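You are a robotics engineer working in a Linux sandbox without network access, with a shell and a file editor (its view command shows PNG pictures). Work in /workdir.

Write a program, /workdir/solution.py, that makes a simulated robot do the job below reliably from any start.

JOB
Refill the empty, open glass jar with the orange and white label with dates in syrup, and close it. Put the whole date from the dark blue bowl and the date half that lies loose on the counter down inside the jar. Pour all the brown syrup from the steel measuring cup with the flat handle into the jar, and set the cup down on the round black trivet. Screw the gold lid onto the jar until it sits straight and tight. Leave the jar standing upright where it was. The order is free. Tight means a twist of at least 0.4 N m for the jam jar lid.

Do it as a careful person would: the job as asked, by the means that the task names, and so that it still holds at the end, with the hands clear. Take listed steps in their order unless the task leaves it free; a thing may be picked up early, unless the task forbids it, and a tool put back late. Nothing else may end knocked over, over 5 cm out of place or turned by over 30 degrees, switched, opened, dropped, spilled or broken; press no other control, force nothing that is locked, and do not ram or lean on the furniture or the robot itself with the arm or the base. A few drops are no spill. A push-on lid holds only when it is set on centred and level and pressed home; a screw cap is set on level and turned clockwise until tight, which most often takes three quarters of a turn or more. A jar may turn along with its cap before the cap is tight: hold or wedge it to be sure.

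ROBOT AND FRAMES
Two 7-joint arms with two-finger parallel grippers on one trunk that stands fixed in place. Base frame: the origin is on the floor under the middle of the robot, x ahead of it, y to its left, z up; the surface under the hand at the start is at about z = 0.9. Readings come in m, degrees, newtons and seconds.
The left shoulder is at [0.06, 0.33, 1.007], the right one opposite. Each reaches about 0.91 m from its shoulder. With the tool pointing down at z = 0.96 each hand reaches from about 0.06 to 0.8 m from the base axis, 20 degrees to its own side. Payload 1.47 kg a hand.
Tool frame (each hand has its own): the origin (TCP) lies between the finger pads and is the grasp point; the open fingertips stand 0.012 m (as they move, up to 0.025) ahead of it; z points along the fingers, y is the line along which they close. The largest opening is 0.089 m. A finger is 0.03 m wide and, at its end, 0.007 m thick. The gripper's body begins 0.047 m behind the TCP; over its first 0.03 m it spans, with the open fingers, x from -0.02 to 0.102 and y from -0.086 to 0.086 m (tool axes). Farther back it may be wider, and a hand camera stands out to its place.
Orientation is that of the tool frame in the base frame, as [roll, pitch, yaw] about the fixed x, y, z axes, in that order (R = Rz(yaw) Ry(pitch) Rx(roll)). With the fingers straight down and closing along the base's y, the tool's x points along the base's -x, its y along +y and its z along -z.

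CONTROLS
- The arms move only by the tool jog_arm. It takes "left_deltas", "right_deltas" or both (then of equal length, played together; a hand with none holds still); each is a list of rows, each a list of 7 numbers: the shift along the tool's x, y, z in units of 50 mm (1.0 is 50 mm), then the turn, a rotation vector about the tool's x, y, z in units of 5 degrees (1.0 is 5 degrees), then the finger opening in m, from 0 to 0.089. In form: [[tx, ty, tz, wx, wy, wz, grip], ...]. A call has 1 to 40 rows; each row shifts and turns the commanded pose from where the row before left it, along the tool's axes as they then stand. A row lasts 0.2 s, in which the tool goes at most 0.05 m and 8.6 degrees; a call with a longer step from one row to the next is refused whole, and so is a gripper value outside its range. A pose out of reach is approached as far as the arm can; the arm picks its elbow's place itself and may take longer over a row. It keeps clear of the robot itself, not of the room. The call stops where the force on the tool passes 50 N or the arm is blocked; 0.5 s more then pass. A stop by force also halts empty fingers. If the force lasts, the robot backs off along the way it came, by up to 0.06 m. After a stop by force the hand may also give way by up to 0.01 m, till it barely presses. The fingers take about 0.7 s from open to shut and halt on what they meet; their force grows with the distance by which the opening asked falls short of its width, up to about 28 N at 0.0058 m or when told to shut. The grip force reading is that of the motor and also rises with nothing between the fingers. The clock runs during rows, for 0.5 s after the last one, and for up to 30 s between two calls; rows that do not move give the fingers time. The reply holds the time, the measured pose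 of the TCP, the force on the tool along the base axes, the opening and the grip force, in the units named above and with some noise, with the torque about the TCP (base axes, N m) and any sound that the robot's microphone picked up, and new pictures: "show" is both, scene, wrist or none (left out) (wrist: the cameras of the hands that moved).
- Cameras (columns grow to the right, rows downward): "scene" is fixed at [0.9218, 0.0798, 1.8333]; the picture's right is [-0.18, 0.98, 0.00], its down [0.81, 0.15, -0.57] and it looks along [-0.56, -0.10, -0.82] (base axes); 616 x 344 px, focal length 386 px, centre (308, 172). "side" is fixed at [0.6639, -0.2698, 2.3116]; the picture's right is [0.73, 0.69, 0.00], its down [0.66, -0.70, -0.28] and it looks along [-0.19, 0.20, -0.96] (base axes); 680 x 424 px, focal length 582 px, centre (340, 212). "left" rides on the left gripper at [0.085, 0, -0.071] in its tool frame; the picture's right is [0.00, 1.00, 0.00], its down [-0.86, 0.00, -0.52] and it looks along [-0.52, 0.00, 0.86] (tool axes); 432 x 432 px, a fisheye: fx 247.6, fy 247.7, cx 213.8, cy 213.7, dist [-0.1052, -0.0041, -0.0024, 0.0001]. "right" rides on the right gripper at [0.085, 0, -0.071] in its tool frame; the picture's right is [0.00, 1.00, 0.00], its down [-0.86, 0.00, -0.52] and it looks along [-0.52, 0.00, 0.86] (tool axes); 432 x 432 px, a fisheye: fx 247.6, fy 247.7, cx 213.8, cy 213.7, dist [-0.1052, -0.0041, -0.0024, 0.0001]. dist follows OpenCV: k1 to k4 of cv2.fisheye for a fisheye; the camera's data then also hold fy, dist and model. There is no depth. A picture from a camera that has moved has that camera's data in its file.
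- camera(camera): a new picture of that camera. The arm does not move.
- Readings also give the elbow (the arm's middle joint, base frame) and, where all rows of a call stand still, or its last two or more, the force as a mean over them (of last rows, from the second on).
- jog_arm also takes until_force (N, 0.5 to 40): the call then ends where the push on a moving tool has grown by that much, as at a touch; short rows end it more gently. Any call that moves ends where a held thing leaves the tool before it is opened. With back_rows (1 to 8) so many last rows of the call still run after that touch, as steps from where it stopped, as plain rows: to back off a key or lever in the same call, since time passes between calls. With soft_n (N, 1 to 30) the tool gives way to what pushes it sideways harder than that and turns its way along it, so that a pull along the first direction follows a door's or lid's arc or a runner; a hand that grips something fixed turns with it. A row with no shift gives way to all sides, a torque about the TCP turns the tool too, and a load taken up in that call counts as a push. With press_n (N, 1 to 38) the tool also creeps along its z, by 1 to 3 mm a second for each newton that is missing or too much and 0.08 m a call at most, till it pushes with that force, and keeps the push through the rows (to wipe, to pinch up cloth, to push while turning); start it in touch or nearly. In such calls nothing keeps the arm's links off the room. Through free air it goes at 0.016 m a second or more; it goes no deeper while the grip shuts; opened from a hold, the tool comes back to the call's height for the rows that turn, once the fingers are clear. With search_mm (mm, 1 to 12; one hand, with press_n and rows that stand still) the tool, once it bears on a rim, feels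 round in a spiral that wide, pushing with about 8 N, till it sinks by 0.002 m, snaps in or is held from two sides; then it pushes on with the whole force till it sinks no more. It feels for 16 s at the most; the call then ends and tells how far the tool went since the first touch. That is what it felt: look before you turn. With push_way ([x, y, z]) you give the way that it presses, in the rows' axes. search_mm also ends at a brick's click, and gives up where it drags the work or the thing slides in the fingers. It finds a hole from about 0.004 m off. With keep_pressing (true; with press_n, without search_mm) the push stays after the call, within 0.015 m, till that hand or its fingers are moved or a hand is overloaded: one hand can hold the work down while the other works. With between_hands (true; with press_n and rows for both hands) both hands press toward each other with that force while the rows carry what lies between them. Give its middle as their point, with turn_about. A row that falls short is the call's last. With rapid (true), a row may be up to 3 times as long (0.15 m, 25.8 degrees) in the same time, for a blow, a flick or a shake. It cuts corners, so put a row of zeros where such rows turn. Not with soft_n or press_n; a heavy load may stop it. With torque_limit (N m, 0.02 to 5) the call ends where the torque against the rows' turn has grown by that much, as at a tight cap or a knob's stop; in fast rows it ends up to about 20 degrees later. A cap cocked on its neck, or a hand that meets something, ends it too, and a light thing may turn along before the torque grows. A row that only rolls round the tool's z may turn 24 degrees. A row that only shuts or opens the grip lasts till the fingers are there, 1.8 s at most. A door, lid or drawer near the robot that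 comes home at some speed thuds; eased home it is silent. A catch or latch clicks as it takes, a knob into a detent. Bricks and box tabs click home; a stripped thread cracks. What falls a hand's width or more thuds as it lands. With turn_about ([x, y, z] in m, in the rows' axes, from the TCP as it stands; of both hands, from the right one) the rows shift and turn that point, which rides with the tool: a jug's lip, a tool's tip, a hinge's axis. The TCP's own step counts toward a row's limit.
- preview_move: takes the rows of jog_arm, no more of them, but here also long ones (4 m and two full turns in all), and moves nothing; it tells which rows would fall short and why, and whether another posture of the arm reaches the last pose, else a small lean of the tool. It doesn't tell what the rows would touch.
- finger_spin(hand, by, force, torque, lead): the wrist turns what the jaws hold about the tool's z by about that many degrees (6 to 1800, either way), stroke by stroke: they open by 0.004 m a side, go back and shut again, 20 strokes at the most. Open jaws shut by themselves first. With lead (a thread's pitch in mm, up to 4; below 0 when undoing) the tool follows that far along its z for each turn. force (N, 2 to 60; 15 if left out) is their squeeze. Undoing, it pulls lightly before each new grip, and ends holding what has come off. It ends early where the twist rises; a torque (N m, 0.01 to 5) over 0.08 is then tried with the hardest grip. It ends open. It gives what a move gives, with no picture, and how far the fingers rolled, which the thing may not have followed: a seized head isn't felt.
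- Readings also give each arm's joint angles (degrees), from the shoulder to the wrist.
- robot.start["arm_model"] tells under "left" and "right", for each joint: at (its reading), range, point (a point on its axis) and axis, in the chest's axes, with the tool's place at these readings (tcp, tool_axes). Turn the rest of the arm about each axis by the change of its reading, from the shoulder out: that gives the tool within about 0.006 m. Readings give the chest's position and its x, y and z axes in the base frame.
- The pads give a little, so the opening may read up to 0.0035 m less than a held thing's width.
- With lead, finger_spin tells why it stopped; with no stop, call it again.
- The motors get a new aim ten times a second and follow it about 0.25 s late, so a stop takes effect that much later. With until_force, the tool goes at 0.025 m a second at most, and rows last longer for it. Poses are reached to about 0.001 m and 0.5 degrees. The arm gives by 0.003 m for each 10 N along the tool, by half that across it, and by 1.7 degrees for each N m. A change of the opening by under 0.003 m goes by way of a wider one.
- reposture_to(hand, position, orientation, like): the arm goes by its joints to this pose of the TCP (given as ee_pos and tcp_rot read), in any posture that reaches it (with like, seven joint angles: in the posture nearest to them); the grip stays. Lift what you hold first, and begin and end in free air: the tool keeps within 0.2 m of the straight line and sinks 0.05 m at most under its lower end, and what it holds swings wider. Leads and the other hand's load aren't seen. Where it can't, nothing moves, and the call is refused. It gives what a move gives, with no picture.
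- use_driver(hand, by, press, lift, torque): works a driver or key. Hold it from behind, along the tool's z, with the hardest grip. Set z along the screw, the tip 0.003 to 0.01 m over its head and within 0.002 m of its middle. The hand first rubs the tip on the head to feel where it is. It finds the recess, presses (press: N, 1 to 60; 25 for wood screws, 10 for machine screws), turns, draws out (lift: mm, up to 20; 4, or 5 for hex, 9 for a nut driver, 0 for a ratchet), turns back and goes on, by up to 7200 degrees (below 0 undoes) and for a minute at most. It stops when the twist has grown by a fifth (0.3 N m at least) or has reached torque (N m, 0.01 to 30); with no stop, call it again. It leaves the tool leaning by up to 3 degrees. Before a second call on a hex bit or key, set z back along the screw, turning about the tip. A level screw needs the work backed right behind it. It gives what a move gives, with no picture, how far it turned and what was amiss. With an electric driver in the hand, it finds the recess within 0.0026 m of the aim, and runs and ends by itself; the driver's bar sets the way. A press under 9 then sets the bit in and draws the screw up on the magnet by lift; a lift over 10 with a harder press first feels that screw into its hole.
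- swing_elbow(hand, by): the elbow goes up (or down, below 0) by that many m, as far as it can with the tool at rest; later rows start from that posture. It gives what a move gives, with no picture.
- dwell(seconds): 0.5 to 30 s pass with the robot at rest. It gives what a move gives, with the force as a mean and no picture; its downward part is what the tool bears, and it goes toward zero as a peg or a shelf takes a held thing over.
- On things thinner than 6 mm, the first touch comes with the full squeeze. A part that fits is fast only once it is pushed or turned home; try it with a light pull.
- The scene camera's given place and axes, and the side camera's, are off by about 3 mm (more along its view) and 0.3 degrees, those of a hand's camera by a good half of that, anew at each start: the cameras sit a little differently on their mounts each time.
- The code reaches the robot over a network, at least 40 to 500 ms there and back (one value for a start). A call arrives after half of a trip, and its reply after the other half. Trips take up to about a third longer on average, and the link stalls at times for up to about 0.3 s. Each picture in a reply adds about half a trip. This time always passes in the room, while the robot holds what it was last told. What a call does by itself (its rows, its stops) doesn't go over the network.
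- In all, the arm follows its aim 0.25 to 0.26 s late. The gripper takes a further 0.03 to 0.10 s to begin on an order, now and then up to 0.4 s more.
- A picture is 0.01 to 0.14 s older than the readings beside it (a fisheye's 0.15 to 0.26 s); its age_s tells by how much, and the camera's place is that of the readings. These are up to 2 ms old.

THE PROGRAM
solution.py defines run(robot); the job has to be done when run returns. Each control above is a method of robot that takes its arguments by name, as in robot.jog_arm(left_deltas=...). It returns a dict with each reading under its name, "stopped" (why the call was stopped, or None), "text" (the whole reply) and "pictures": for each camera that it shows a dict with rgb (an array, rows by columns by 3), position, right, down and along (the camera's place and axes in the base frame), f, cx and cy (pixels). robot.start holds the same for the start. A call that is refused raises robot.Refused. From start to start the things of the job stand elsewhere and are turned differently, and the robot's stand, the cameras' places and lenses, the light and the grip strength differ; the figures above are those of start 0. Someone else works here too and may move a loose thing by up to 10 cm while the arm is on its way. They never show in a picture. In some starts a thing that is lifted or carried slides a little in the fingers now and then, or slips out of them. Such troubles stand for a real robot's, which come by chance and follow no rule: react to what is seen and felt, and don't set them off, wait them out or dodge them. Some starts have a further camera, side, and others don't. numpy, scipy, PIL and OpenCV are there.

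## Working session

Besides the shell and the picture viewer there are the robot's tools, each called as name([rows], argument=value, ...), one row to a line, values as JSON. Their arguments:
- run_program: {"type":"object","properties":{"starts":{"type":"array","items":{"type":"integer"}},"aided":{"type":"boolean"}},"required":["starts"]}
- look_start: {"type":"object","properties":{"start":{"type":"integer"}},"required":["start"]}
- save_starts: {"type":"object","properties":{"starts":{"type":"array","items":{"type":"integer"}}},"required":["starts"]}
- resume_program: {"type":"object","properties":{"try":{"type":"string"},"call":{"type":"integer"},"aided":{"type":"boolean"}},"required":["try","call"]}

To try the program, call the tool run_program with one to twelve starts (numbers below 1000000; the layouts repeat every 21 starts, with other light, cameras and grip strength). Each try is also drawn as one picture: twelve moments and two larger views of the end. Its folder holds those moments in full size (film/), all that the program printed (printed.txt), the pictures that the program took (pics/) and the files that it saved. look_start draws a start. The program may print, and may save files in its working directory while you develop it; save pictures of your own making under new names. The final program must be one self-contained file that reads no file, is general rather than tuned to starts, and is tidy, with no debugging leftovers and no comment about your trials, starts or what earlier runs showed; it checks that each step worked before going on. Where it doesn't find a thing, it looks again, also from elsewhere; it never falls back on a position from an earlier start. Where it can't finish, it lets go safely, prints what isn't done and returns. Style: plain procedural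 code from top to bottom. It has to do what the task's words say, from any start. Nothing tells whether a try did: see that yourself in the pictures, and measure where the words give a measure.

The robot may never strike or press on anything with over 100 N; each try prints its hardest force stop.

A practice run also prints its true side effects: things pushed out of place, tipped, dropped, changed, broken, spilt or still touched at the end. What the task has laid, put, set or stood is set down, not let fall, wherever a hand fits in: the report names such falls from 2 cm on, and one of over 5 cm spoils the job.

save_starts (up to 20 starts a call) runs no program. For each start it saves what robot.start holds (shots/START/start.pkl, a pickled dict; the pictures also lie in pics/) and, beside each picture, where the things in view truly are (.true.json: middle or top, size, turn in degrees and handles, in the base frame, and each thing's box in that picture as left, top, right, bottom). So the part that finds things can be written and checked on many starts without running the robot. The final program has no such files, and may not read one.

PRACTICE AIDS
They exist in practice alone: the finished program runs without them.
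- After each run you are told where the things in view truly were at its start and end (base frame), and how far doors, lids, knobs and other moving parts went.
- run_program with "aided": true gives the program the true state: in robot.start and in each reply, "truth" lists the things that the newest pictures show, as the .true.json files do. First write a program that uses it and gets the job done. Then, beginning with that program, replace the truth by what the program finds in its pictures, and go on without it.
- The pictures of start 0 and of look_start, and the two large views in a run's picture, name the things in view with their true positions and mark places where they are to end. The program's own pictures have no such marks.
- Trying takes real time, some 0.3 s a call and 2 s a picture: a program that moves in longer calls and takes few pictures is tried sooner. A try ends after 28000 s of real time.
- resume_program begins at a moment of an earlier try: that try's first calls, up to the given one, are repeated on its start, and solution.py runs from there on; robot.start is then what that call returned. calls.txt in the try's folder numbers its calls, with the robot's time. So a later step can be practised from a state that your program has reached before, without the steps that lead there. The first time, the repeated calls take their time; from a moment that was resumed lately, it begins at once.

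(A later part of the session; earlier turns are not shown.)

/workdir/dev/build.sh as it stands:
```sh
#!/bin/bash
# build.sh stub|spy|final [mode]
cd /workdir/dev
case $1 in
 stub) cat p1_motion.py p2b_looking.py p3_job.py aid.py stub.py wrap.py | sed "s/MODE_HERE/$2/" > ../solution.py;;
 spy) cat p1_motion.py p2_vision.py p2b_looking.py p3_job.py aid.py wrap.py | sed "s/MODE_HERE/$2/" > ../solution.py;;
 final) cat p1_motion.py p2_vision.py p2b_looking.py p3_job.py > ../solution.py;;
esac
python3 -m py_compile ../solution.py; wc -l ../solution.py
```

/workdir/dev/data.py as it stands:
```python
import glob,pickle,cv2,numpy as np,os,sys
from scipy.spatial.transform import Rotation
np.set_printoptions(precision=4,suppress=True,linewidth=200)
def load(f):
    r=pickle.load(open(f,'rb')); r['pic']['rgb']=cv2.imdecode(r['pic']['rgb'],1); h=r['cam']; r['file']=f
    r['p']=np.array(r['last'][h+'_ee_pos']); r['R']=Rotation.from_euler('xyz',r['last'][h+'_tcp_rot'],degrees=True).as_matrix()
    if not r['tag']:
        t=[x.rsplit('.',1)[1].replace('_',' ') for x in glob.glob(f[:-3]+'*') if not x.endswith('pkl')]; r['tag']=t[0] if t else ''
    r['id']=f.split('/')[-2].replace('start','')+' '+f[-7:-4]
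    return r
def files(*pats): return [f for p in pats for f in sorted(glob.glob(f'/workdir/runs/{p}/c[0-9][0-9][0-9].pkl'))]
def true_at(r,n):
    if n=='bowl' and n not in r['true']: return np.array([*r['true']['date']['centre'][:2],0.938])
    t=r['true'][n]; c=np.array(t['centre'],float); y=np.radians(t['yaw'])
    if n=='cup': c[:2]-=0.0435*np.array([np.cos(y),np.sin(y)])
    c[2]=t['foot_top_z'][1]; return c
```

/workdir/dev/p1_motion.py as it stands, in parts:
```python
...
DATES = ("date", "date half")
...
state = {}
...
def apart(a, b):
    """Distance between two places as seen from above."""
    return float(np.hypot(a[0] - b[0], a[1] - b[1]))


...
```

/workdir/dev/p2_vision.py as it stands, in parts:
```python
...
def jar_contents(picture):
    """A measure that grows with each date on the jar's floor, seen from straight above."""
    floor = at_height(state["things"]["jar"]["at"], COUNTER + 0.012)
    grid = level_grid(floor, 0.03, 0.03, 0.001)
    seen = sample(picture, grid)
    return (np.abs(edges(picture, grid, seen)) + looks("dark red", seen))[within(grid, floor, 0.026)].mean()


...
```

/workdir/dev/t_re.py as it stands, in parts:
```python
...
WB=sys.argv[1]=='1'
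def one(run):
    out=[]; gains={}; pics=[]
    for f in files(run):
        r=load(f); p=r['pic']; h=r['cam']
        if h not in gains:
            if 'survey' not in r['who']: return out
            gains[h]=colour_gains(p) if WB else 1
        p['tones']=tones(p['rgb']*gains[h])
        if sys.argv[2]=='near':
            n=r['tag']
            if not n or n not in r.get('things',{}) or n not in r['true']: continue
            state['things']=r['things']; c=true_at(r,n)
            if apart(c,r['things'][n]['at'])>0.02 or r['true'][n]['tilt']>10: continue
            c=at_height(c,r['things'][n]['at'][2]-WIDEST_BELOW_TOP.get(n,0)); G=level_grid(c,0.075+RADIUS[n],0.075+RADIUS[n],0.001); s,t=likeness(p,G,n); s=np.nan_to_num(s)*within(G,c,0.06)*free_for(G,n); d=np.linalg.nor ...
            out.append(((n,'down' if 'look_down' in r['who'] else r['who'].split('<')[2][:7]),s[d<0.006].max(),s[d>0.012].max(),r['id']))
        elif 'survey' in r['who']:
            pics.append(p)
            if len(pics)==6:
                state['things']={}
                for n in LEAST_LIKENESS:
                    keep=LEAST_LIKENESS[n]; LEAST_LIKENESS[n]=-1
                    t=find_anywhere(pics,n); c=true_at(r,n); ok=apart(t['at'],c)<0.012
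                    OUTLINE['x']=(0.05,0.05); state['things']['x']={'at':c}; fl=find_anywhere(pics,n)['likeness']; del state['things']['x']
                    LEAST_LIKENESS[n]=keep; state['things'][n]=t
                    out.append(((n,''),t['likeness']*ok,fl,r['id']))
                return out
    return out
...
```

```bash
cd /workdir/dev; python3 - <<'E'
s=open('t_re.py').read()
s=s.replace("r=load(f); p=r['pic']; h=r['cam']","r=load(f); p=r['pic']; h=r['cam']; p['rgb']=spoil(p['rgb'])")
s=s.replace("def one(run):",'''def spoil(rgb):
    k=os.environ.get('SP',''); x=rgb.astype(np.float32)
    if 'warm' in k: x*=[1.2,1,0.8]
    if 'cold' in k: x*=[0.8,1,1.25]
    if 'dark' in k: x*=0.6
    if 'bright' in k: x*=1.6
    if 'blur' in k: x=cv2.GaussianBlur(x,(0,0),1.0)
    if 'noise' in k: x+=np.random.normal(0,3.5,x.shape)
    return np.clip(x,0,255).astype(np.uint8)
def one(run):''')
s=s.replace("""            out.append(((n,'down' if""","""            if n=='jar' and 'put_in_jar' in r['who'] and 'look_down' in r['who']:
                state['things']={**r['things'],'jar':{'at':c}}; k=sum(apart(true_at(r,d),c)<0.03 and true_at(r,d)[2]<0.97 for d in DATES); v=jar_contents(p); out.append((('contents',str(k)),v,v,r['id']))
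            out.append(((n,'down' if""")
open('t_re.py','w').write(s)
E
export OMP_NUM_THREADS=1; for k in "" warm cold dark bright blur noise; do echo "== $k"; SP=$k python3 t_re.py 1 near '029*' | awk '{gsub(/029_[0-9]+ [0-9]+/,""); print}' | sed -E 's/ +/ /g; s/true \[([0-9.]+) [^]]*\]/\1/; s/false \[[^]]* ([0-9.]+) ?\]/\/\1/; s/wrong /w/' | tr '\n' ';'; echo; done
```

```text
== 
contents 0 14 0.1 /0.15 w0;contents 1 22 0.22 /0.49 w0;contents 2 11 0.64 /1.06 w0;cup down 23 0.5 /0.38 w0;cup reach_a 12 0.5 /0.28 w0;date down 11 1.15 /0.7 w0;date reach_a 11 0.97 /0.66 w0;date half down 16 0.56 /0.24 w0;date half reach_a 14 0.5 /0.39 w0;jar down 71 0.63 /0.37 w0;jar pour_sy 11 0.5 /0.43 w0;jar release 22 0.52 /0.45 w0;jar set_lid 12 0.57 /0.38 w0;lid down 104 0.37 /0.43 w0;lid hold_ja 11 0.65 /0.57 w0;lid reach_a 12 0.58 /0.34 w0;trivet set_cup 12 0.45 /0.7 w0;
== warm
contents 0 14 0.1 /0.15 w0;contents 1 22 0.21 /0.48 w0;contents 2 11 0.63 /1.04 w0;cup down 23 0.5 /0.38 w0;cup reach_a 12 0.5 /0.28 w0;date down 11 1.15 /0.7 w0;date reach_a 11 0.97 /0.66 w0;date half down 16 0.56 /0.24 w0;date half reach_a 14 0.5 /0.39 w0;jar down 71 0.63 /0.37 w0;jar pour_sy 11 0.51 /0.43 w0;jar release 22 0.52 /0.46 w0;jar set_lid 12 0.57 /0.38 w0;lid down 104 0.37 /0.43 w0;lid hold_ja 11 0.66 /0.57 w0;lid reach_a 12 0.58 /0.34 w0;trivet set_cup 12 0.45 /0.7 w0;
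== cold
contents 0 14 0.1 /0.15 w0;contents 1 22 0.22 /0.49 w0;contents 2 11 0.63 /1.05 w0;cup down 23 0.5 /0.38 w0;cup reach_a 12 0.5 /0.28 w0;date down 11 1.15 /0.7 w0;date reach_a 11 0.97 /0.66 w0;date half down 16 0.56 /0.24 w0;date half reach_a 14 0.5 /0.39 w0;jar down 71 0.63 /0.37 w0;jar pour_sy 11 0.51 /0.43 w0;jar release 22 0.52 /0.46 w0;jar set_lid 12 0.57 /0.38 w0;lid down 104 0.37 /0.43 w0;lid hold_ja 11 0.66 /0.57 w0;lid reach_a 12 0.58 /0.34 w0;trivet set_cup 12 0.45 /0.7 w0;
== dark
contents 0 14 0.09 /0.14 w0;contents 1 22 0.2 /0.47 w0;contents 2 11 0.61 /1.01 w0;cup down 23 0.49 /0.37 w0;cup reach_a 12 0.48 /0.28 w0;date down 11 1.15 /0.68 w0;date reach_a 11 0.94 /0.62 w0;date half down 16 0.54 /0.23 w0;date half reach_a 14 0.48 /0.35 w0;jar down 71 0.61 /0.36 w0;jar pour_sy 11 0.49 /0.42 w0;jar release 22 0.5 /0.44 w0;jar set_lid 12 0.55 /0.36 w0;lid down 104 0.36 /0.42 w0;lid hold_ja 11 0.63 /0.56 w0;lid reach_a 12 0.55 /0.32 w0;trivet set_cup 12 0.45 /0.68 w0;
== bright
contents 0 14 0.11 /0.16 w0;contents 1 22 0.23 /0.51 w0;contents 2 11 0.64 /1.05 w0;cup down 23 0.51 /0.39 w0;cup reach_a 12 0.51 /0.29 w0;date down 11 1.14 /0.71 w0;date reach_a 11 0.97 /0.71 w0;date half down 16 0.56 /0.25 w0;date half reach_a 14 0.52 /0.41 w0;jar down 71 0.63 /0.38 w0;jar pour_sy 11 0.51 /0.44 w0;jar release 22 0.53 /0.47 w0;jar set_lid 12 0.58 /0.39 w0;lid down 104 0.37 /0.45 w0;lid hold_ja 11 0.67 /0.58 w0;lid reach_a 12 0.6 /0.36 w0;trivet set_cup 12 0.46 /0.71 w1;
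== blur
contents 0 14 0.07 /0.14 w0;contents 1 22 0.22 /0.5 w0;contents 2 11 0.63 /1.05 w0;cup down 23 0.46 /0.39 w0;cup reach_a 12 0.51 /0.29 w0;date down 11 1.2 /0.74 w0;date reach_a 11 0.98 /0.7 w0;date half down 16 0.52 /0.26 w0;date half reach_a 14 0.48 /0.38 w0;jar down 71 0.57 /0.37 w0;jar pour_sy 11 0.46 /0.41 w0;jar release 22 0.47 /0.41 w0;jar set_lid 12 0.52 /0.34 w0;lid down 104 0.36 /0.39 w0;lid hold_ja 11 0.63 /0.54 w0;lid reach_a 12 0.59 /0.31 w0;trivet set_cup 12 0.44 /0.74 w1;
== noise
contents 0 14 0.24 /0.39 w0;contents 1 22 0.36 /0.59 w0;contents 2 11 0.69 /1.03 w0;cup down 23 0.48 /0.36 w0;cup reach_a 12 0.47 /0.25 w0;date down 11 1.07 /0.64 w0;date reach_a 11 0.81 /0.56 w0;date half down 16 0.44 /0.22 w0;date half reach_a 14 0.41 /0.34 w0;jar down 71 0.59 /0.36 w0;jar pour_sy 11 0.47 /0.42 w0;jar release 22 0.5 /0.44 w0;jar set_lid 12 0.54 /0.36 w0;lid down 104 0.36 /0.4 w0;lid hold_ja 11 0.63 /0.56 w0;lid reach_a 12 0.53 /0.31 w0;trivet set_cup 12 0.39 /0.44 w0;
```

```bash
cd /workdir; for r in runs/02[0-9]_*; do grep -h "> contents" $r/log.txt 2>/dev/null | awk '{printf "%s ",$3}' | sed "s|^|$(basename $r | sed s/start//) |; s|$|; |"; done; echo; grep -B3 "> contents 0.2[0-4]" runs/029*/log.txt | grep camera | cut -c1-80
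```

```text
023_11 0.11 0.11 ; 023_14 0.12 0.56 0.54 1.1 ; 023_15 0.07 0.44 0.47 0.47 0.47 0.47 ; 024_11 0.08 0.43 0.44 0.91 ; 024_13 0.11 0.47 0.47 0.86 ; 024_14 0.11 0.36 0.36 0.89 ; 024_15 0.11 0.24 0.27 0.83 ; 027_3150 0.15 0.46 0.46 0.92 ; 027_3152 0.12 0.33 0.33 0.95 ; 027_3153 0.13 0.41 0.44 0.82 ; 027_3155 0.08 0.39 0.39 0.83 ; 027_3156 0.11 0.26 0.25 0.91 ; 027_3157 0.09 0.46 0.42 0.83 ; 027_3158 0.13 0.4 0.4 0.6 ; 027_3161 0.13 0.46 0.46 0.82 ; 027_3166 0.12 0.32 0.32 0.56 ; 027_3167 0.09 0.37 0.41 0.95 ; 027_3168 0.12 0.3 0.28 0.9 ; 027_3169 0.12 0.25 0.24 0.59 ; 029_4264 0.08 0.45 0.39 0.72 ; 029_4456 0.09 0.39 0.45 1.0 ; 029_4776 0.11 0.43 0.39 0.85 ; 029_4840 0.08 0.38 0.41 0.74 ; 029_4904 0.12 0.41 0.44 0.76 ; 029_5032 0.11 0.42 0.44 0.92 ; 029_5096 0.14 0.48 0.48 1.03 ; 029_5160 0.11 0.23 0.22 0.79 ; 029_5224 0.08 0.25 0.26 0.6 ; 029_5288 0.08 0.4 0.39 0.84 ; 029_5416 0.12 0.4 0.42 0.9 ; 
runs/029_start5160/log.txt-61 camera left take_picture<look_down<put_in_jar 
runs/029_start5160/log.txt-80 camera right take_picture<look_down<release_in_mou
```

```bash
cd /workdir/dev; ./build.sh spy; python3 -c "
print([(6300+21*7*i+l) for i,l in enumerate((0,2,3,5,7,8,6,18))])"
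```

```text
1310 ../solution.py
[6300, 6449, 6597, 6746, 6895, 7043, 7188, 7347]
```

run_program(starts=[4584,21004,21014,21018,6300,6449,6597,6746,6895,7043,7188,7347], aided=true)

```text
start 4584: the program ran to its end; ended at 419 s after 217 calls; force stops 0; side effects: none; picture: runs/036_start4584/film.png
truly, at the start (base frame, m): date middle [0.693, -0.008, 0.916], turned -90.0 degrees; orange marmalade jar middle [0.457, 0.025, 0.951], turned -49.0 degrees; date half middle [0.295, 0.228, 0.906], turned -152.0 degrees; measuring cup middle [0.467, -0.238, 0.926], turned -16.0 degrees; trivet middle [0.472, 0.335, 0.909], turned 18.0 degrees; jam jar lid middle [0.34, -0.05, 0.907], turned -90.0 degrees
truly, at the end (base frame, m): date middle [0.474, 0.026, 0.914], turned 97.0 degrees; orange marmalade jar middle [0.456, 0.026, 0.951], turned -49.0 degrees; date half middle [0.44, 0.03, 0.909], turned -104.0 degrees; measuring cup middle [0.458, 0.295, 0.944], turned -105.0 degrees; trivet middle [0.472, 0.335, 0.909], turned 18.0 degrees; spatula middle [0.35, 0.609, 0.904], turned -90.0 degrees; apple middle [0.6, 0.54, 0.933], turned -40.0 degrees; apple middle [0.575, 0.635, 0.933], turned 10.0 degrees; dial middle [0.6, -0.67, 0.948], turned to 0.0 degrees (shut 0.0, open 355.0)
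truly, parts that move: dial turns from 0 (shut) to 355 (open) degrees: 0 at the start, 0 to 0 on the way, 0 at the end; pressure key slides from 0 (shut) to 2 (open) mm: -0 at the start, -0 to -0 on the way, -0 at the end; steam key slides from 0 (shut) to 2 (open) mm: -0 at the start, -0 to -0 on the way, -0 at the end; stop key slides from 0 (shut) to 2 (open) mm: -0 at the start, -0 to -0 on the way, -0 at the end; simmer key slides from 0 (shut) to 2 (open) mm: -0 at the start, -0 to -0 on the way, -0 at the end; warm key slides from 0 (shut) to 2 (open) mm: -0 at the start, -0 to -0 on the way, -0 at the end; minutes dial turns from 0 (shut) to 270 (open) degrees: 0 at the start, 0 to 0 on the way, 0 at the end; start key slides from 0 (shut) to 2 (open) mm: -0 at the start, -0 to -0 on the way, -0 at the end
The lid was turned by 251 degrees and bore a twist of 0.64 N m.
The jar is filled and closed.

start 21004: the program ran to its end; ended at 450 s after 215 calls; force stops 0; side effects: none; picture: runs/036_start21004/film.png
truly, at the start (base frame, m): date middle [0.693, -0.058, 0.916], turned -90.0 degrees; orange marmalade jar middle [0.298, 0.024, 0.951], turned 56.0 degrees; date half middle [0.473, -0.127, 0.906], turned 88.0 degrees; measuring cup middle [0.316, -0.413, 0.926], turned -160.0 degrees; trivet middle [0.398, 0.285, 0.909], turned 28.0 degrees; jam jar lid middle [0.34, -0.1, 0.907], turned -90.0 degrees; pressure key middle [0.709, -0.337, 1.053], slid to -0.0 (shut 0.0, open 0.002)
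truly, at the end (base frame, m): date middle [0.282, 0.019, 0.914], turned 108.0 degrees; orange marmalade jar middle [0.297, 0.025, 0.951], turned 55.0 degrees; date half middle [0.312, 0.016, 0.91], turned -147.0 degrees; measuring cup middle [0.357, 0.281, 0.944], turned -170.0 degrees; trivet middle [0.398, 0.285, 0.909], turned 28.0 degrees; spatula middle [0.35, 0.559, 0.904], turned -90.0 degrees; apple middle [0.575, 0.585, 0.933], turned 10.0 degrees; apple middle [0.6, 0.49, 0.933], turned -40.0 degrees
truly, parts that move: pressure key slides from 0 (shut) to 2 (open) mm: -0 at the start, -0 to -0 on the way, -0 at the end; steam key slides from 0 (shut) to 2 (open) mm: -0 at the start, -0 to -0 on the way, -0 at the end; stop key slides from 0 (shut) to 2 (open) mm: -0 at the start, -0 to -0 on the way, -0 at the end; simmer key slides from 0 (shut) to 2 (open) mm: -0 at the start, -0 to -0 on the way, -0 at the end; minutes dial turns from 0 (shut) to 270 (open) degrees: 0 at the start, 0 to 0 on the way, 0 at the end; warm key slides from 0 (shut) to 2 (open) mm: -0 at the start, -0 to -0 on the way, -0 at the end; dial turns from 0 (shut) to 355 (open) degrees: 0 at the start, 0 to 0 on the way, 0 at the end
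The lid was turned by 251 degrees and bore a twist of 0.61 N m.
The jar is filled and closed.

start 21014: the program ran to its end; ended at 404 s after 218 calls; force stops 0; side effects: none; picture: runs/036_start21014/film.png
truly, at the start (base frame, m): date middle [0.743, -0.108, 0.916], turned -90.0 degrees; orange marmalade jar middle [0.526, 0.0, 0.951], turned -64.0 degrees; date half middle [0.336, -0.061, 0.906], turned 108.0 degrees; measuring cup middle [0.378, -0.334, 0.926], turned -148.0 degrees; trivet middle [0.516, 0.212, 0.909], turned 172.0 degrees; jam jar lid middle [0.39, -0.15, 0.907], turned -90.0 degrees
truly, at the end (base frame, m): date middle [0.546, 0.003, 0.915], turned 100.0 degrees; orange marmalade jar middle [0.526, 0.001, 0.951], turned -65.0 degrees; date half middle [0.525, -0.006, 0.91], turned 112.0 degrees; measuring cup middle [0.479, 0.22, 0.944], turned 167.0 degrees; trivet middle [0.516, 0.212, 0.909], turned 172.0 degrees; spatula middle [0.4, 0.509, 0.904], turned -90.0 degrees; apple middle [0.625, 0.535, 0.933], turned 10.0 degrees; apple middle [0.65, 0.44, 0.933], turned -40.0 degrees
truly, parts that move: minutes dial turns from 0 (shut) to 270 (open) degrees: 0 at the start, 0 to 0 on the way, 0 at the end; pressure key slides from 0 (shut) to 2 (open) mm: -0 at the start, -0 to -0 on the way, -0 at the end; steam key slides from 0 (shut) to 2 (open) mm: -0 at the start, -0 to -0 on the way, -0 at the end; stop key slides from 0 (shut) to 2 (open) mm: -0 at the start, -0 to -0 on the way, -0 at the end; simmer key slides from 0 (shut) to 2 (open) mm: -0 at the start, -0 to -0 on the way, -0 at the end; warm key slides from 0 (shut) to 2 (open) mm: -0 at the start, -0 to -0 on the way, -0 at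 the end; start key slides from 0 (shut) to 2 (open) mm: -0 at the start, -0 to -0 on the way, -0 at the end; top left drawer unit drawer slides from 0 (shut) to 475 (open) mm: 0 at the start, 0 to 0 on the way, 0 at the end
The lid was turned by 250 degrees and bore a twist of 0.69 N m.
The jar is filled and closed.

start 21018: the program ran to its end; ended at 447 s after 222 calls; force stops 0; side effects: none; picture: runs/036_start21018/film.png
truly, at the start (base frame, m): date middle [0.743, -0.108, 0.916], turned -90.0 degrees; orange marmalade jar middle [0.428, -0.267, 0.951], turned -143.0 degrees; date half middle [0.471, -0.054, 0.906], turned -3.0 degrees; measuring cup middle [0.528, -0.394, 0.926], turned -3.0 degrees; trivet middle [0.389, 0.17, 0.909], turned 23.0 degrees; spatula middle [0.4, 0.509, 0.904], turned -90.0 degrees; jam jar lid middle [0.39, -0.15, 0.907], turned -90.0 degrees; apple middle [0.625, 0.535, 0.933], turned 10.0 degrees
truly, at the end (base frame, m): date middle [0.431, -0.25, 0.914], turned 179.0 degrees; orange marmalade jar middle [0.429, -0.268, 0.951], turned -144.0 degrees; date half middle [0.435, -0.274, 0.91], turned -8.0 degrees; measuring cup middle [0.424, 0.191, 0.944], turned 27.0 degrees; trivet middle [0.389, 0.17, 0.909], turned 23.0 degrees; spatula middle [0.4, 0.509, 0.904], turned -90.0 degrees; jam jar lid middle [0.429, -0.268, 1.0], turned 80.0 degrees; apple middle [0.625, 0.535, 0.933], turned 10.0 degrees; apple middle [0.65, 0.44, 0.933], turned -40.0 degrees
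truly, parts that move: minutes dial turns from 0 (shut) to 270 (open) degrees: 0 at the start, 0 to 0 on the way, 0 at the end; pressure key slides from 0 (shut) to 2 (open) mm: -0 at the start, -0 to -0 on the way, -0 at the end; steam key slides from 0 (shut) to 2 (open) mm: -0 at the start, -0 to -0 on the way, -0 at the end; stop key slides from 0 (shut) to 2 (open) mm: -0 at the start, -0 to -0 on the way, -0 at the end; simmer key slides from 0 (shut) to 2 (open) mm: -0 at the start, -0 to -0 on the way, -0 at the end; warm key slides from 0 (shut) to 2 (open) mm: -0 at the start, -0 to -0 on the way, -0 at the end; start key slides from 0 (shut) to 2 (open) mm: -0 at the start, -0 to -0 on the way, -0 at the end; top left drawer unit drawer slides from 0 (shut) to 475 (open) mm: 0 at the start, 0 to 0 on the way, 0 at the end
The lid was turned by 251 degrees and bore a twist of 0.64 N m.
The jar is filled and closed.

start 6300: the program ran to its end; ended at 416 s after 217 calls; force stops 0; side effects: none; picture: runs/036_start6300/film.png
truly, at the start (base frame, m): date middle [0.693, -0.058, 0.916], turned -90.0 degrees; orange marmalade jar middle [0.491, 0.052, 0.951], turned -177.0 degrees; date half middle [0.309, 0.081, 0.906], turned 168.0 degrees; measuring cup middle [0.455, -0.251, 0.926], turned 98.0 degrees; trivet middle [0.359, 0.233, 0.909], turned -5.0 degrees; jam jar lid middle [0.34, -0.1, 0.907], turned -90.0 degrees; pressure key middle [0.709, -0.336, 1.053], slid to -0.0 (shut 0.0, open 0.002)
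truly, at the end (base frame, m): date middle [0.486, 0.043, 0.914], turned -133.0 degrees; orange marmalade jar middle [0.492, 0.052, 0.951], turned -178.0 degrees; date half middle [0.477, 0.059, 0.914], turned -146.0 degrees; measuring cup middle [0.32, 0.237, 0.944], turned 178.0 degrees; trivet middle [0.359, 0.233, 0.909], turned -5.0 degrees; spatula middle [0.35, 0.559, 0.904], turned -90.0 degrees; apple middle [0.575, 0.585, 0.933], turned 10.0 degrees; apple middle [0.6, 0.49, 0.933], turned -40.0 degrees
truly, parts that move: pressure key slides from 0 (shut) to 2 (open) mm: -0 at the start, -0 to -0 on the way, -0 at the end; steam key slides from 0 (shut) to 2 (open) mm: -0 at the start, -0 to -0 on the way, -0 at the end; minutes dial turns from 0 (shut) to 270 (open) degrees: 0 at the start, 0 to 0 on the way, 0 at the end; stop key slides from 0 (shut) to 2 (open) mm: -0 at the start, -0 to -0 on the way, -0 at the end; simmer key slides from 0 (shut) to 2 (open) mm: -0 at the start, -0 to -0 on the way, -0 at the end; warm key slides from 0 (shut) to 2 (open) mm: -0 at the start, -0 to -0 on the way, -0 at the end
The lid was turned by 251 degrees and bore a twist of 0.63 N m.
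The jar is filled and closed.

start 6449: the program ran to its end; ended at 433 s after 221 calls; force stops 0; side effects: none; picture: runs/036_start6449/film.png
truly, at the start (base frame, m): date middle [0.693, -0.108, 0.916], turned -90.0 degrees; orange marmalade jar middle [0.491, -0.141, 0.951], turned 66.0 degrees; date half middle [0.503, 0.003, 0.906], turned -125.0 degrees; measuring cup middle [0.403, -0.336, 0.926], turned -103.0 degrees; trivet middle [0.377, 0.036, 0.909], turned -179.0 degrees; jam jar lid middle [0.34, -0.15, 0.907], turned -90.0 degrees
truly, at the end (base frame, m): date middle [0.492, -0.126, 0.919], turned -18.0 degrees; orange marmalade jar middle [0.49, -0.142, 0.951], turned 66.0 degrees; date half middle [0.47, -0.138, 0.911], turned -110.0 degrees; measuring cup middle [0.408, 0.051, 0.944], turned 31.0 degrees; trivet middle [0.377, 0.036, 0.909], turned -179.0 degrees; spatula middle [0.35, 0.509, 0.904], turned -90.0 degrees; apple middle [0.575, 0.535, 0.933], turned 10.0 degrees; apple middle [0.6, 0.44, 0.933], turned -40.0 degrees; pressure key middle [0.709, -0.387, 1.053], slid to -0.0 (shut 0.0, open 0.002); steam key middle [0.709, -0.387, 1.032], slid to -0.0 (shut 0.0, open 0.002)
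truly, parts that move: pressure key slides from 0 (shut) to 2 (open) mm: -0 at the start, -0 to -0 on the way, -0 at the end; minutes dial turns from 0 (shut) to 270 (open) degrees: 0 at the start, 0 to 0 on the way, 0 at the end; steam key slides from 0 (shut) to 2 (open) mm: -0 at the start, -0 to -0 on the way, -0 at the end; stop key slides from 0 (shut) to 2 (open) mm: -0 at the start, -0 to -0 on the way, -0 at the end; simmer key slides from 0 (shut) to 2 (open) mm: -0 at the start, -0 to -0 on the way, -0 at the end
The lid was turned by 251 degrees and bore a twist of 0.63 N m.
The jar is filled and closed.

start 6597: the program ran to its end; ended at 436 s after 221 calls; force stops 0; side effects: none; picture: runs/036_start6597/film.png
truly, at the start (base frame, m): date middle [0.693, -0.058, 0.916], turned -90.0 degrees; orange marmalade jar middle [0.351, 0.067, 0.951], turned -65.0 degrees; date half middle [0.278, 0.175, 0.906], turned -13.0 degrees; measuring cup middle [0.459, -0.341, 0.926], turned -129.0 degrees; trivet middle [0.461, 0.251, 0.909], turned -107.0 degrees; jam jar lid middle [0.34, -0.1, 0.907], turned -90.0 degrees; pressure key middle [0.709, -0.337, 1.053], slid to -0.0 (shut 0.0, open 0.002)
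truly, at the end (base frame, m): date middle [0.342, 0.077, 0.924], turned 126.0 degrees; orange marmalade jar middle [0.349, 0.07, 0.951], turned -65.0 degrees; date half middle [0.344, 0.07, 0.91], turned -15.0 degrees; measuring cup middle [0.434, 0.236, 0.944], turned -145.0 degrees; trivet middle [0.461, 0.251, 0.909], turned -107.0 degrees; spatula middle [0.35, 0.559, 0.904], turned -90.0 degrees; apple middle [0.575, 0.585, 0.933], turned 10.0 degrees; apple middle [0.6, 0.49, 0.933], turned -40.0 degrees
truly, parts that move: pressure key slides from 0 (shut) to 2 (open) mm: -0 at the start, -0 to -0 on the way, -0 at the end; steam key slides from 0 (shut) to 2 (open) mm: -0 at the start, -0 to -0 on the way, -0 at the end; minutes dial turns from 0 (shut) to 270 (open) degrees: 0 at the start, 0 to 0 on the way, 0 at the end; stop key slides from 0 (shut) to 2 (open) mm: -0 at the start, -0 to -0 on the way, -0 at the end; simmer key slides from 0 (shut) to 2 (open) mm: -0 at the start, -0 to -0 on the way, -0 at the end; warm key slides from 0 (shut) to 2 (open) mm: -0 at the start, -0 to -0 on the way, -0 at the end; start key slides from 0 (shut) to 2 (open) mm: -0 at the start, -0 to -0 on the way, -0 at the end; top left drawer unit drawer slides from 0 (shut) to 475 (open) mm: 0 at the start, 0 to 0 on the way, 0 at the end
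The lid was turned by 251 degrees and bore a twist of 0.63 N m.
The jar is filled and closed.

start 6746: the program ran to its end; ended at 426 s after 227 calls; force stops 0; side effects: none; picture: runs/036_start6746/film.png
truly, at the start (base frame, m): date middle [0.643, -0.008, 0.916], turned -90.0 degrees; orange marmalade jar middle [0.401, 0.132, 0.951], turned -5.0 degrees; date half middle [0.268, 0.107, 0.906], turned 54.0 degrees; measuring cup middle [0.339, -0.191, 0.926], turned -57.0 degrees; trivet middle [0.28, 0.311, 0.909], turned 164.0 degrees; jam jar lid middle [0.29, -0.05, 0.907], turned -90.0 degrees
truly, at the end (base frame, m): date middle [0.413, 0.124, 0.912], turned -8.0 degrees; orange marmalade jar middle [0.405, 0.132, 0.951], turned -6.0 degrees; date half middle [0.388, 0.141, 0.91], turned 55.0 degrees; measuring cup middle [0.241, 0.302, 0.944], turned -162.0 degrees; trivet middle [0.28, 0.311, 0.909], turned 164.0 degrees; spatula middle [0.3, 0.609, 0.904], turned -90.0 degrees; apple middle [0.55, 0.54, 0.933], turned -40.0 degrees; apple middle [0.525, 0.635, 0.933], turned 10.0 degrees; dial middle [0.55, -0.67, 0.948], turned to 0.0 degrees (shut 0.0, open 355.0); oats dish middle [0.595, 0.45, 0.923], turned -90.0 degrees; kitchen timer middle [0.55, -0.67, 0.917], turned -80.0 degrees; pressure key middle [0.659, -0.287, 1.053], slid to -0.0 (shut 0.0, open 0.002); simmer key middle [0.701, -0.349, 1.053], slid to -0.0 (shut 0.0, open 0.002); apple middle [0.63, 0.61, 0.933], turned -90.0 degrees; jam jar lid middle [0.405, 0.132, 1.0], turned -18.0 degrees; steam key middle [0.659, -0.287, 1.032], slid to -0.0 (shut 0.0, open 0.002)
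truly, parts that move: dial turns from 0 (shut) to 355 (open) degrees: 0 at the start, 0 to 0 on the way, 0 at the end; pressure key slides from 0 (shut) to 2 (open) mm: -0 at the start, -0 to -0 on the way, -0 at the end; steam key slides from 0 (shut) to 2 (open) mm: -0 at the start, -0 to -0 on the way, -0 at the end; stop key slides from 0 (shut) to 2 (open) mm: -0 at the start, -0 to -0 on the way, -0 at the end; simmer key slides from 0 (shut) to 2 (open) mm: -0 at the start, -0 to -0 on the way, -0 at the end; warm key slides from 0 (shut) to 2 (open) mm: -0 at the start, -0 to -0 on the way, -0 at the end; minutes dial turns from 0 (shut) to 270 (open) degrees: 0 at the start, 0 to 0 on the way, 0 at the end; start key slides from 0 (shut) to 2 (open) mm: -0 at the start, -0 to -0 on the way, -0 at the end
The lid was turned by 251 degrees and bore a twist of 0.62 N m.
The jar is filled and closed.

start 6895: the program ran to its end; ended at 408 s after 212 calls; force stops 0; side effects: none; picture: runs/036_start6895/film.png
truly, at the start (base frame, m): date middle [0.693, -0.058, 0.916], turned -90.0 degrees; orange marmalade jar middle [0.355, -0.206, 0.951], turned -110.0 degrees; date half middle [0.351, 0.03, 0.906], turned -98.0 degrees; measuring cup middle [0.449, -0.376, 0.926], turned 120.0 degrees; trivet middle [0.503, 0.177, 0.909], turned -103.0 degrees; jam jar lid middle [0.34, -0.1, 0.907], turned -90.0 degrees
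truly, at the end (base frame, m): date middle [0.354, -0.218, 0.915], turned -56.0 degrees; orange marmalade jar middle [0.355, -0.206, 0.951], turned -111.0 degrees; date half middle [0.374, -0.206, 0.91], turned -84.0 degrees; measuring cup middle [0.462, 0.168, 0.944], turned -165.0 degrees; trivet middle [0.503, 0.177, 0.909], turned -103.0 degrees; spatula middle [0.35, 0.559, 0.904], turned -90.0 degrees; jam jar lid middle [0.355, -0.206, 1.0], turned 97.0 degrees; apple middle [0.575, 0.585, 0.933], turned 10.0 degrees; apple middle [0.6, 0.49, 0.933], turned -40.0 degrees
truly, parts that move: pressure key slides from 0 (shut) to 2 (open) mm: -0 at the start, -0 to -0 on the way, -0 at the end; steam key slides from 0 (shut) to 2 (open) mm: -0 at the start, -0 to -0 on the way, -0 at the end; minutes dial turns from 0 (shut) to 270 (open) degrees: 0 at the start, 0 to 0 on the way, 0 at the end; stop key slides from 0 (shut) to 2 (open) mm: -0 at the start, -0 to -0 on the way, -0 at the end; simmer key slides from 0 (shut) to 2 (open) mm: -0 at the start, -0 to -0 on the way, -0 at the end; warm key slides from 0 (shut) to 2 (open) mm: -0 at the start, -0 to -0 on the way, -0 at the end; start key slides from 0 (shut) to 2 (open) mm: -0 at the start, -0 to -0 on the way, -0 at the end; dial turns from 0 (shut) to 355 (open) degrees: 0 at the start, 0 to 0 on the way, 0 at the end
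The lid was turned by 251 degrees and bore a twist of 0.61 N m.
The jar is filled and closed.

start 7043: the program ran to its end; ended at 407 s after 217 calls; force stops 0; side effects: none; picture: runs/036_start7043/film.png
truly, at the start (base frame, m): date middle [0.693, -0.058, 0.916], turned -90.0 degrees; orange marmalade jar middle [0.432, -0.188, 0.951], turned -167.0 degrees; date half middle [0.482, -0.013, 0.906], turned -151.0 degrees; measuring cup middle [0.357, -0.378, 0.926], turned 41.0 degrees; trivet middle [0.332, 0.087, 0.909], turned 15.0 degrees; jam jar lid middle [0.34, -0.1, 0.907], turned -90.0 degrees
truly, at the end (base frame, m): date middle [0.447, -0.196, 0.914], turned -125.0 degrees; orange marmalade jar middle [0.432, -0.188, 0.951], turned -168.0 degrees; date half middle [0.431, -0.178, 0.91], turned -124.0 degrees; measuring cup middle [0.306, 0.114, 0.944], turned 132.0 degrees; trivet middle [0.332, 0.087, 0.909], turned 15.0 degrees; spatula middle [0.35, 0.559, 0.904], turned -90.0 degrees; apple middle [0.575, 0.585, 0.933], turned 10.0 degrees; jam jar lid middle [0.432, -0.188, 1.0], turned 99.0 degrees; apple middle [0.6, 0.49, 0.933], turned -40.0 degrees
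truly, parts that move: pressure key slides from 0 (shut) to 2 (open) mm: -0 at the start, -0 to -0 on the way, -0 at the end; steam key slides from 0 (shut) to 2 (open) mm: -0 at the start, -0 to -0 on the way, -0 at the end; stop key slides from 0 (shut) to 2 (open) mm: -0 at the start, -0 to -0 on the way, -0 at the end; simmer key slides from 0 (shut) to 2 (open) mm: -0 at the start, -0 to -0 on the way, -0 at the end; minutes dial turns from 0 (shut) to 270 (open) degrees: 0 at the start, 0 to 0 on the way, 0 at the end; start key slides from 0 (shut) to 2 (open) mm: -0 at the start, -0 to -0 on the way, -0 at the end; warm key slides from 0 (shut) to 2 (open) mm: -0 at the start, -0 to -0 on the way, -0 at the end; dial turns from 0 (shut) to 355 (open) degrees: 0 at the start, 0 to 0 on the way, 0 at the end
The lid was turned by 251 degrees and bore a twist of 0.64 N m.
The jar is filled and closed.

start 7188: the program ran to its end; ended at 447 s after 213 calls; force stops 0; side effects: none; picture: runs/036_start7188/film.png
truly, at the start (base frame, m): date middle [0.693, -0.008, 0.916], turned -90.0 degrees; orange marmalade jar middle [0.457, 0.025, 0.951], turned -49.0 degrees; date half middle [0.295, 0.228, 0.906], turned -152.0 degrees; measuring cup middle [0.467, -0.238, 0.926], turned -16.0 degrees; trivet middle [0.472, 0.335, 0.909], turned 18.0 degrees; jam jar lid middle [0.34, -0.05, 0.907], turned -90.0 degrees
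truly, at the end (base frame, m): date middle [0.45, 0.018, 0.914], turned 97.0 degrees; orange marmalade jar middle [0.456, 0.026, 0.951], turned -49.0 degrees; date half middle [0.47, 0.039, 0.91], turned -54.0 degrees; measuring cup middle [0.48, 0.294, 0.944], turned -75.0 degrees; trivet middle [0.472, 0.335, 0.909], turned 18.0 degrees; spatula middle [0.35, 0.609, 0.904], turned -90.0 degrees; apple middle [0.6, 0.54, 0.933], turned -40.0 degrees; apple middle [0.575, 0.635, 0.933], turned 10.0 degrees; dial middle [0.6, -0.67, 0.948], turned to 0.0 degrees (shut 0.0, open 355.0)
truly, parts that move: dial turns from 0 (shut) to 355 (open) degrees: 0 at the start, 0 to 0 on the way, 0 at the end; pressure key slides from 0 (shut) to 2 (open) mm: -0 at the start, -0 to -0 on the way, -0 at the end; minutes dial turns from 0 (shut) to 270 (open) degrees: 0 at the start, 0 to 0 on the way, 0 at the end; steam key slides from 0 (shut) to 2 (open) mm: -0 at the start, -0 to -0 on the way, -0 at the end; stop key slides from 0 (shut) to 2 (open) mm: -0 at the start, -0 to -0 on the way, -0 at the end; simmer key slides from 0 (shut) to 2 (open) mm: -0 at the start, -0 to -0 on the way, -0 at the end; warm key slides from 0 (shut) to 2 (open) mm: -0 at the start, -0 to -0 on the way, -0 at the end; start key slides from 0 (shut) to 2 (open) mm: -0 at the start, -0 to -0 on the way, -0 at the end
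The lid was turned by 251 degrees and bore a twist of 0.61 N m.
The jar is filled and closed.

start 7347: the program ran to its end; ended at 528 s after 256 calls; force stops 0; side effects: none; picture: runs/036_start7347/film.png
truly, at the start (base frame, m): date middle [0.743, -0.108, 0.916], turned -90.0 degrees; orange marmalade jar middle [0.428, -0.267, 0.951], turned -143.0 degrees; date half middle [0.471, -0.054, 0.906], turned -3.0 degrees; measuring cup middle [0.528, -0.394, 0.926], turned -3.0 degrees; trivet middle [0.389, 0.17, 0.909], turned 23.0 degrees; jam jar lid middle [0.39, -0.15, 0.907], turned -90.0 degrees
truly, at the end (base frame, m): date middle [0.435, -0.258, 0.914], turned 144.0 degrees; orange marmalade jar middle [0.427, -0.265, 0.951], turned -144.0 degrees; date half middle [0.41, -0.274, 0.91], turned -63.0 degrees; measuring cup middle [0.429, 0.151, 0.944], turned -27.0 degrees; trivet middle [0.389, 0.17, 0.909], turned 23.0 degrees; spatula middle [0.4, 0.509, 0.904], turned -90.0 degrees; jam jar lid middle [0.427, -0.265, 1.0], turned 74.0 degrees; apple middle [0.625, 0.535, 0.933], turned 10.0 degrees; apple middle [0.65, 0.44, 0.933], turned -40.0 degrees
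truly, parts that move: minutes dial turns from 0 (shut) to 270 (open) degrees: 0 at the start, 0 to 0 on the way, 0 at the end; pressure key slides from 0 (shut) to 2 (open) mm: -0 at the start, -0 to -0 on the way, -0 at the end; steam key slides from 0 (shut) to 2 (open) mm: -0 at the start, -0 to -0 on the way, -0 at the end; stop key slides from 0 (shut) to 2 (open) mm: -0 at the start, -0 to -0 on the way, -0 at the end; simmer key slides from 0 (shut) to 2 (open) mm: -0 at the start, -0 to -0 on the way, -0 at the end; warm key slides from 0 (shut) to 2 (open) mm: -0 at the start, -0 to -0 on the way, -0 at the end; start key slides from 0 (shut) to 2 (open) mm: -0 at the start, -0 to -0 on the way, -0 at the end
At 204 s: the cup was stopped or lost on its way.
The lid was turned by 251 degrees and bore a twist of 0.67 N m.
The jar is filled and closed.
```

```bash
cd /workdir; for r in runs/036_*; do grep -E "set_grip<pinch_gently" $r/log.txt | sed -E 's/.* g0\.0([0-9]+) ([0-9.]+) q\[[^]]*\] *(.*)/\1:\2\3/; s/stopped in row.*left the too.*/LEFT/' | awk -F: '$2>1.4 || /LEFT/' | tr '\n' ' ' | cut -c1-200; echo "| $(grep -h '> contents\|> syrup\|> lidtop' $r/log.txt | awk '{printf "%s ",$3}')"; done; grep -B1 -A1 "held thing left" runs/036_start7347/log.txt | cut -c1-150; grep "# cup" runs/036_start7347/log.txt | head -4
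```

```text
233:4.1 238:5.5 
| 0.12 0.48 0.45 0.9 0.0 1.0098 1.0065 
236:4.6 241:4.0 237:9.4 
| 0.15 0.4 0.43 0.78 0.0 1.0093 1.0068 
229:4.9 239:5.6 
| 0.11 0.46 0.44 0.72 0.0 1.0096 1.0066 
229:5.7 235:5.4 
| 0.09 0.33 0.31 0.79 0.0 1.0096 1.0069 
238:4.7 242:3.4 231:10.1 
| 0.18 0.31 0.29 0.91 0.0 1.0096 1.0066 
235:3.2 227:10.8 244:3.0 231:9.7 
| 0.11 0.42 0.42 0.67 0.0 1.0096 1.0066 
235:5.7 244:5.6 
| 0.09 0.4 0.44 0.75 0.0 1.0096 1.0066 
233:3.5 229:10.6 239:4.6 
| 0.11 0.45 0.44 0.72 0.0 1.0097 1.0067 
238:4.1 24:4.1 
| 0.08 0.36 0.35 0.81 0.0 1.0096 1.0064 
229:4.1 241:3.9 236:9.3 
| 0.14 0.48 0.47 0.91 0.0 1.0097 1.0065 
236:5.6 242:4.5 
| 0.1 0.42 0.42 0.82 0.0 1.0097 1.0067 
232:6.0 244:5.8 
| 0.1 0.37 0.35 0.89 0.0 1.0095 1.0067 
105 set_grip<take_cup<pour_syrup r t200.6 p[0.4864 -0.3908 0.9502] r[179.8 -20.0 126.1] F[0 0 2] T[0.00 0.02 -0.01] g0.0775 25.7 q[-14 6 -1 112 13 78 
106 carry<take_cup r t203.6 p[0.4862 -0.3898 1.0667] r[179.9 -19.8 125.9] F[1 -1 -1] T[-0.05 0.00 0.00] g0.0 18.9 q[-14 3 -1 96 12 96 -142] stopped in
107 set_grip<let_go<free_hands l t204.9 p[0.3298 0.4999 1.2368] r[179.7 9.9 90.0] F[-0 -0 -0] T[0.01 0.02 0.00] g0.0889 0.0 q[-37 -16 -1 87 8 115 54] 
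      # cup [0.528, -0.394, 0.926] -3.0 0
      # cup [0.518, -0.367, 0.926] 7.0 0
      # cup [0.398, -0.375, 1.051] -72.0 0
      # cup [0.418, -0.344, 1.05] -72.0 0
```

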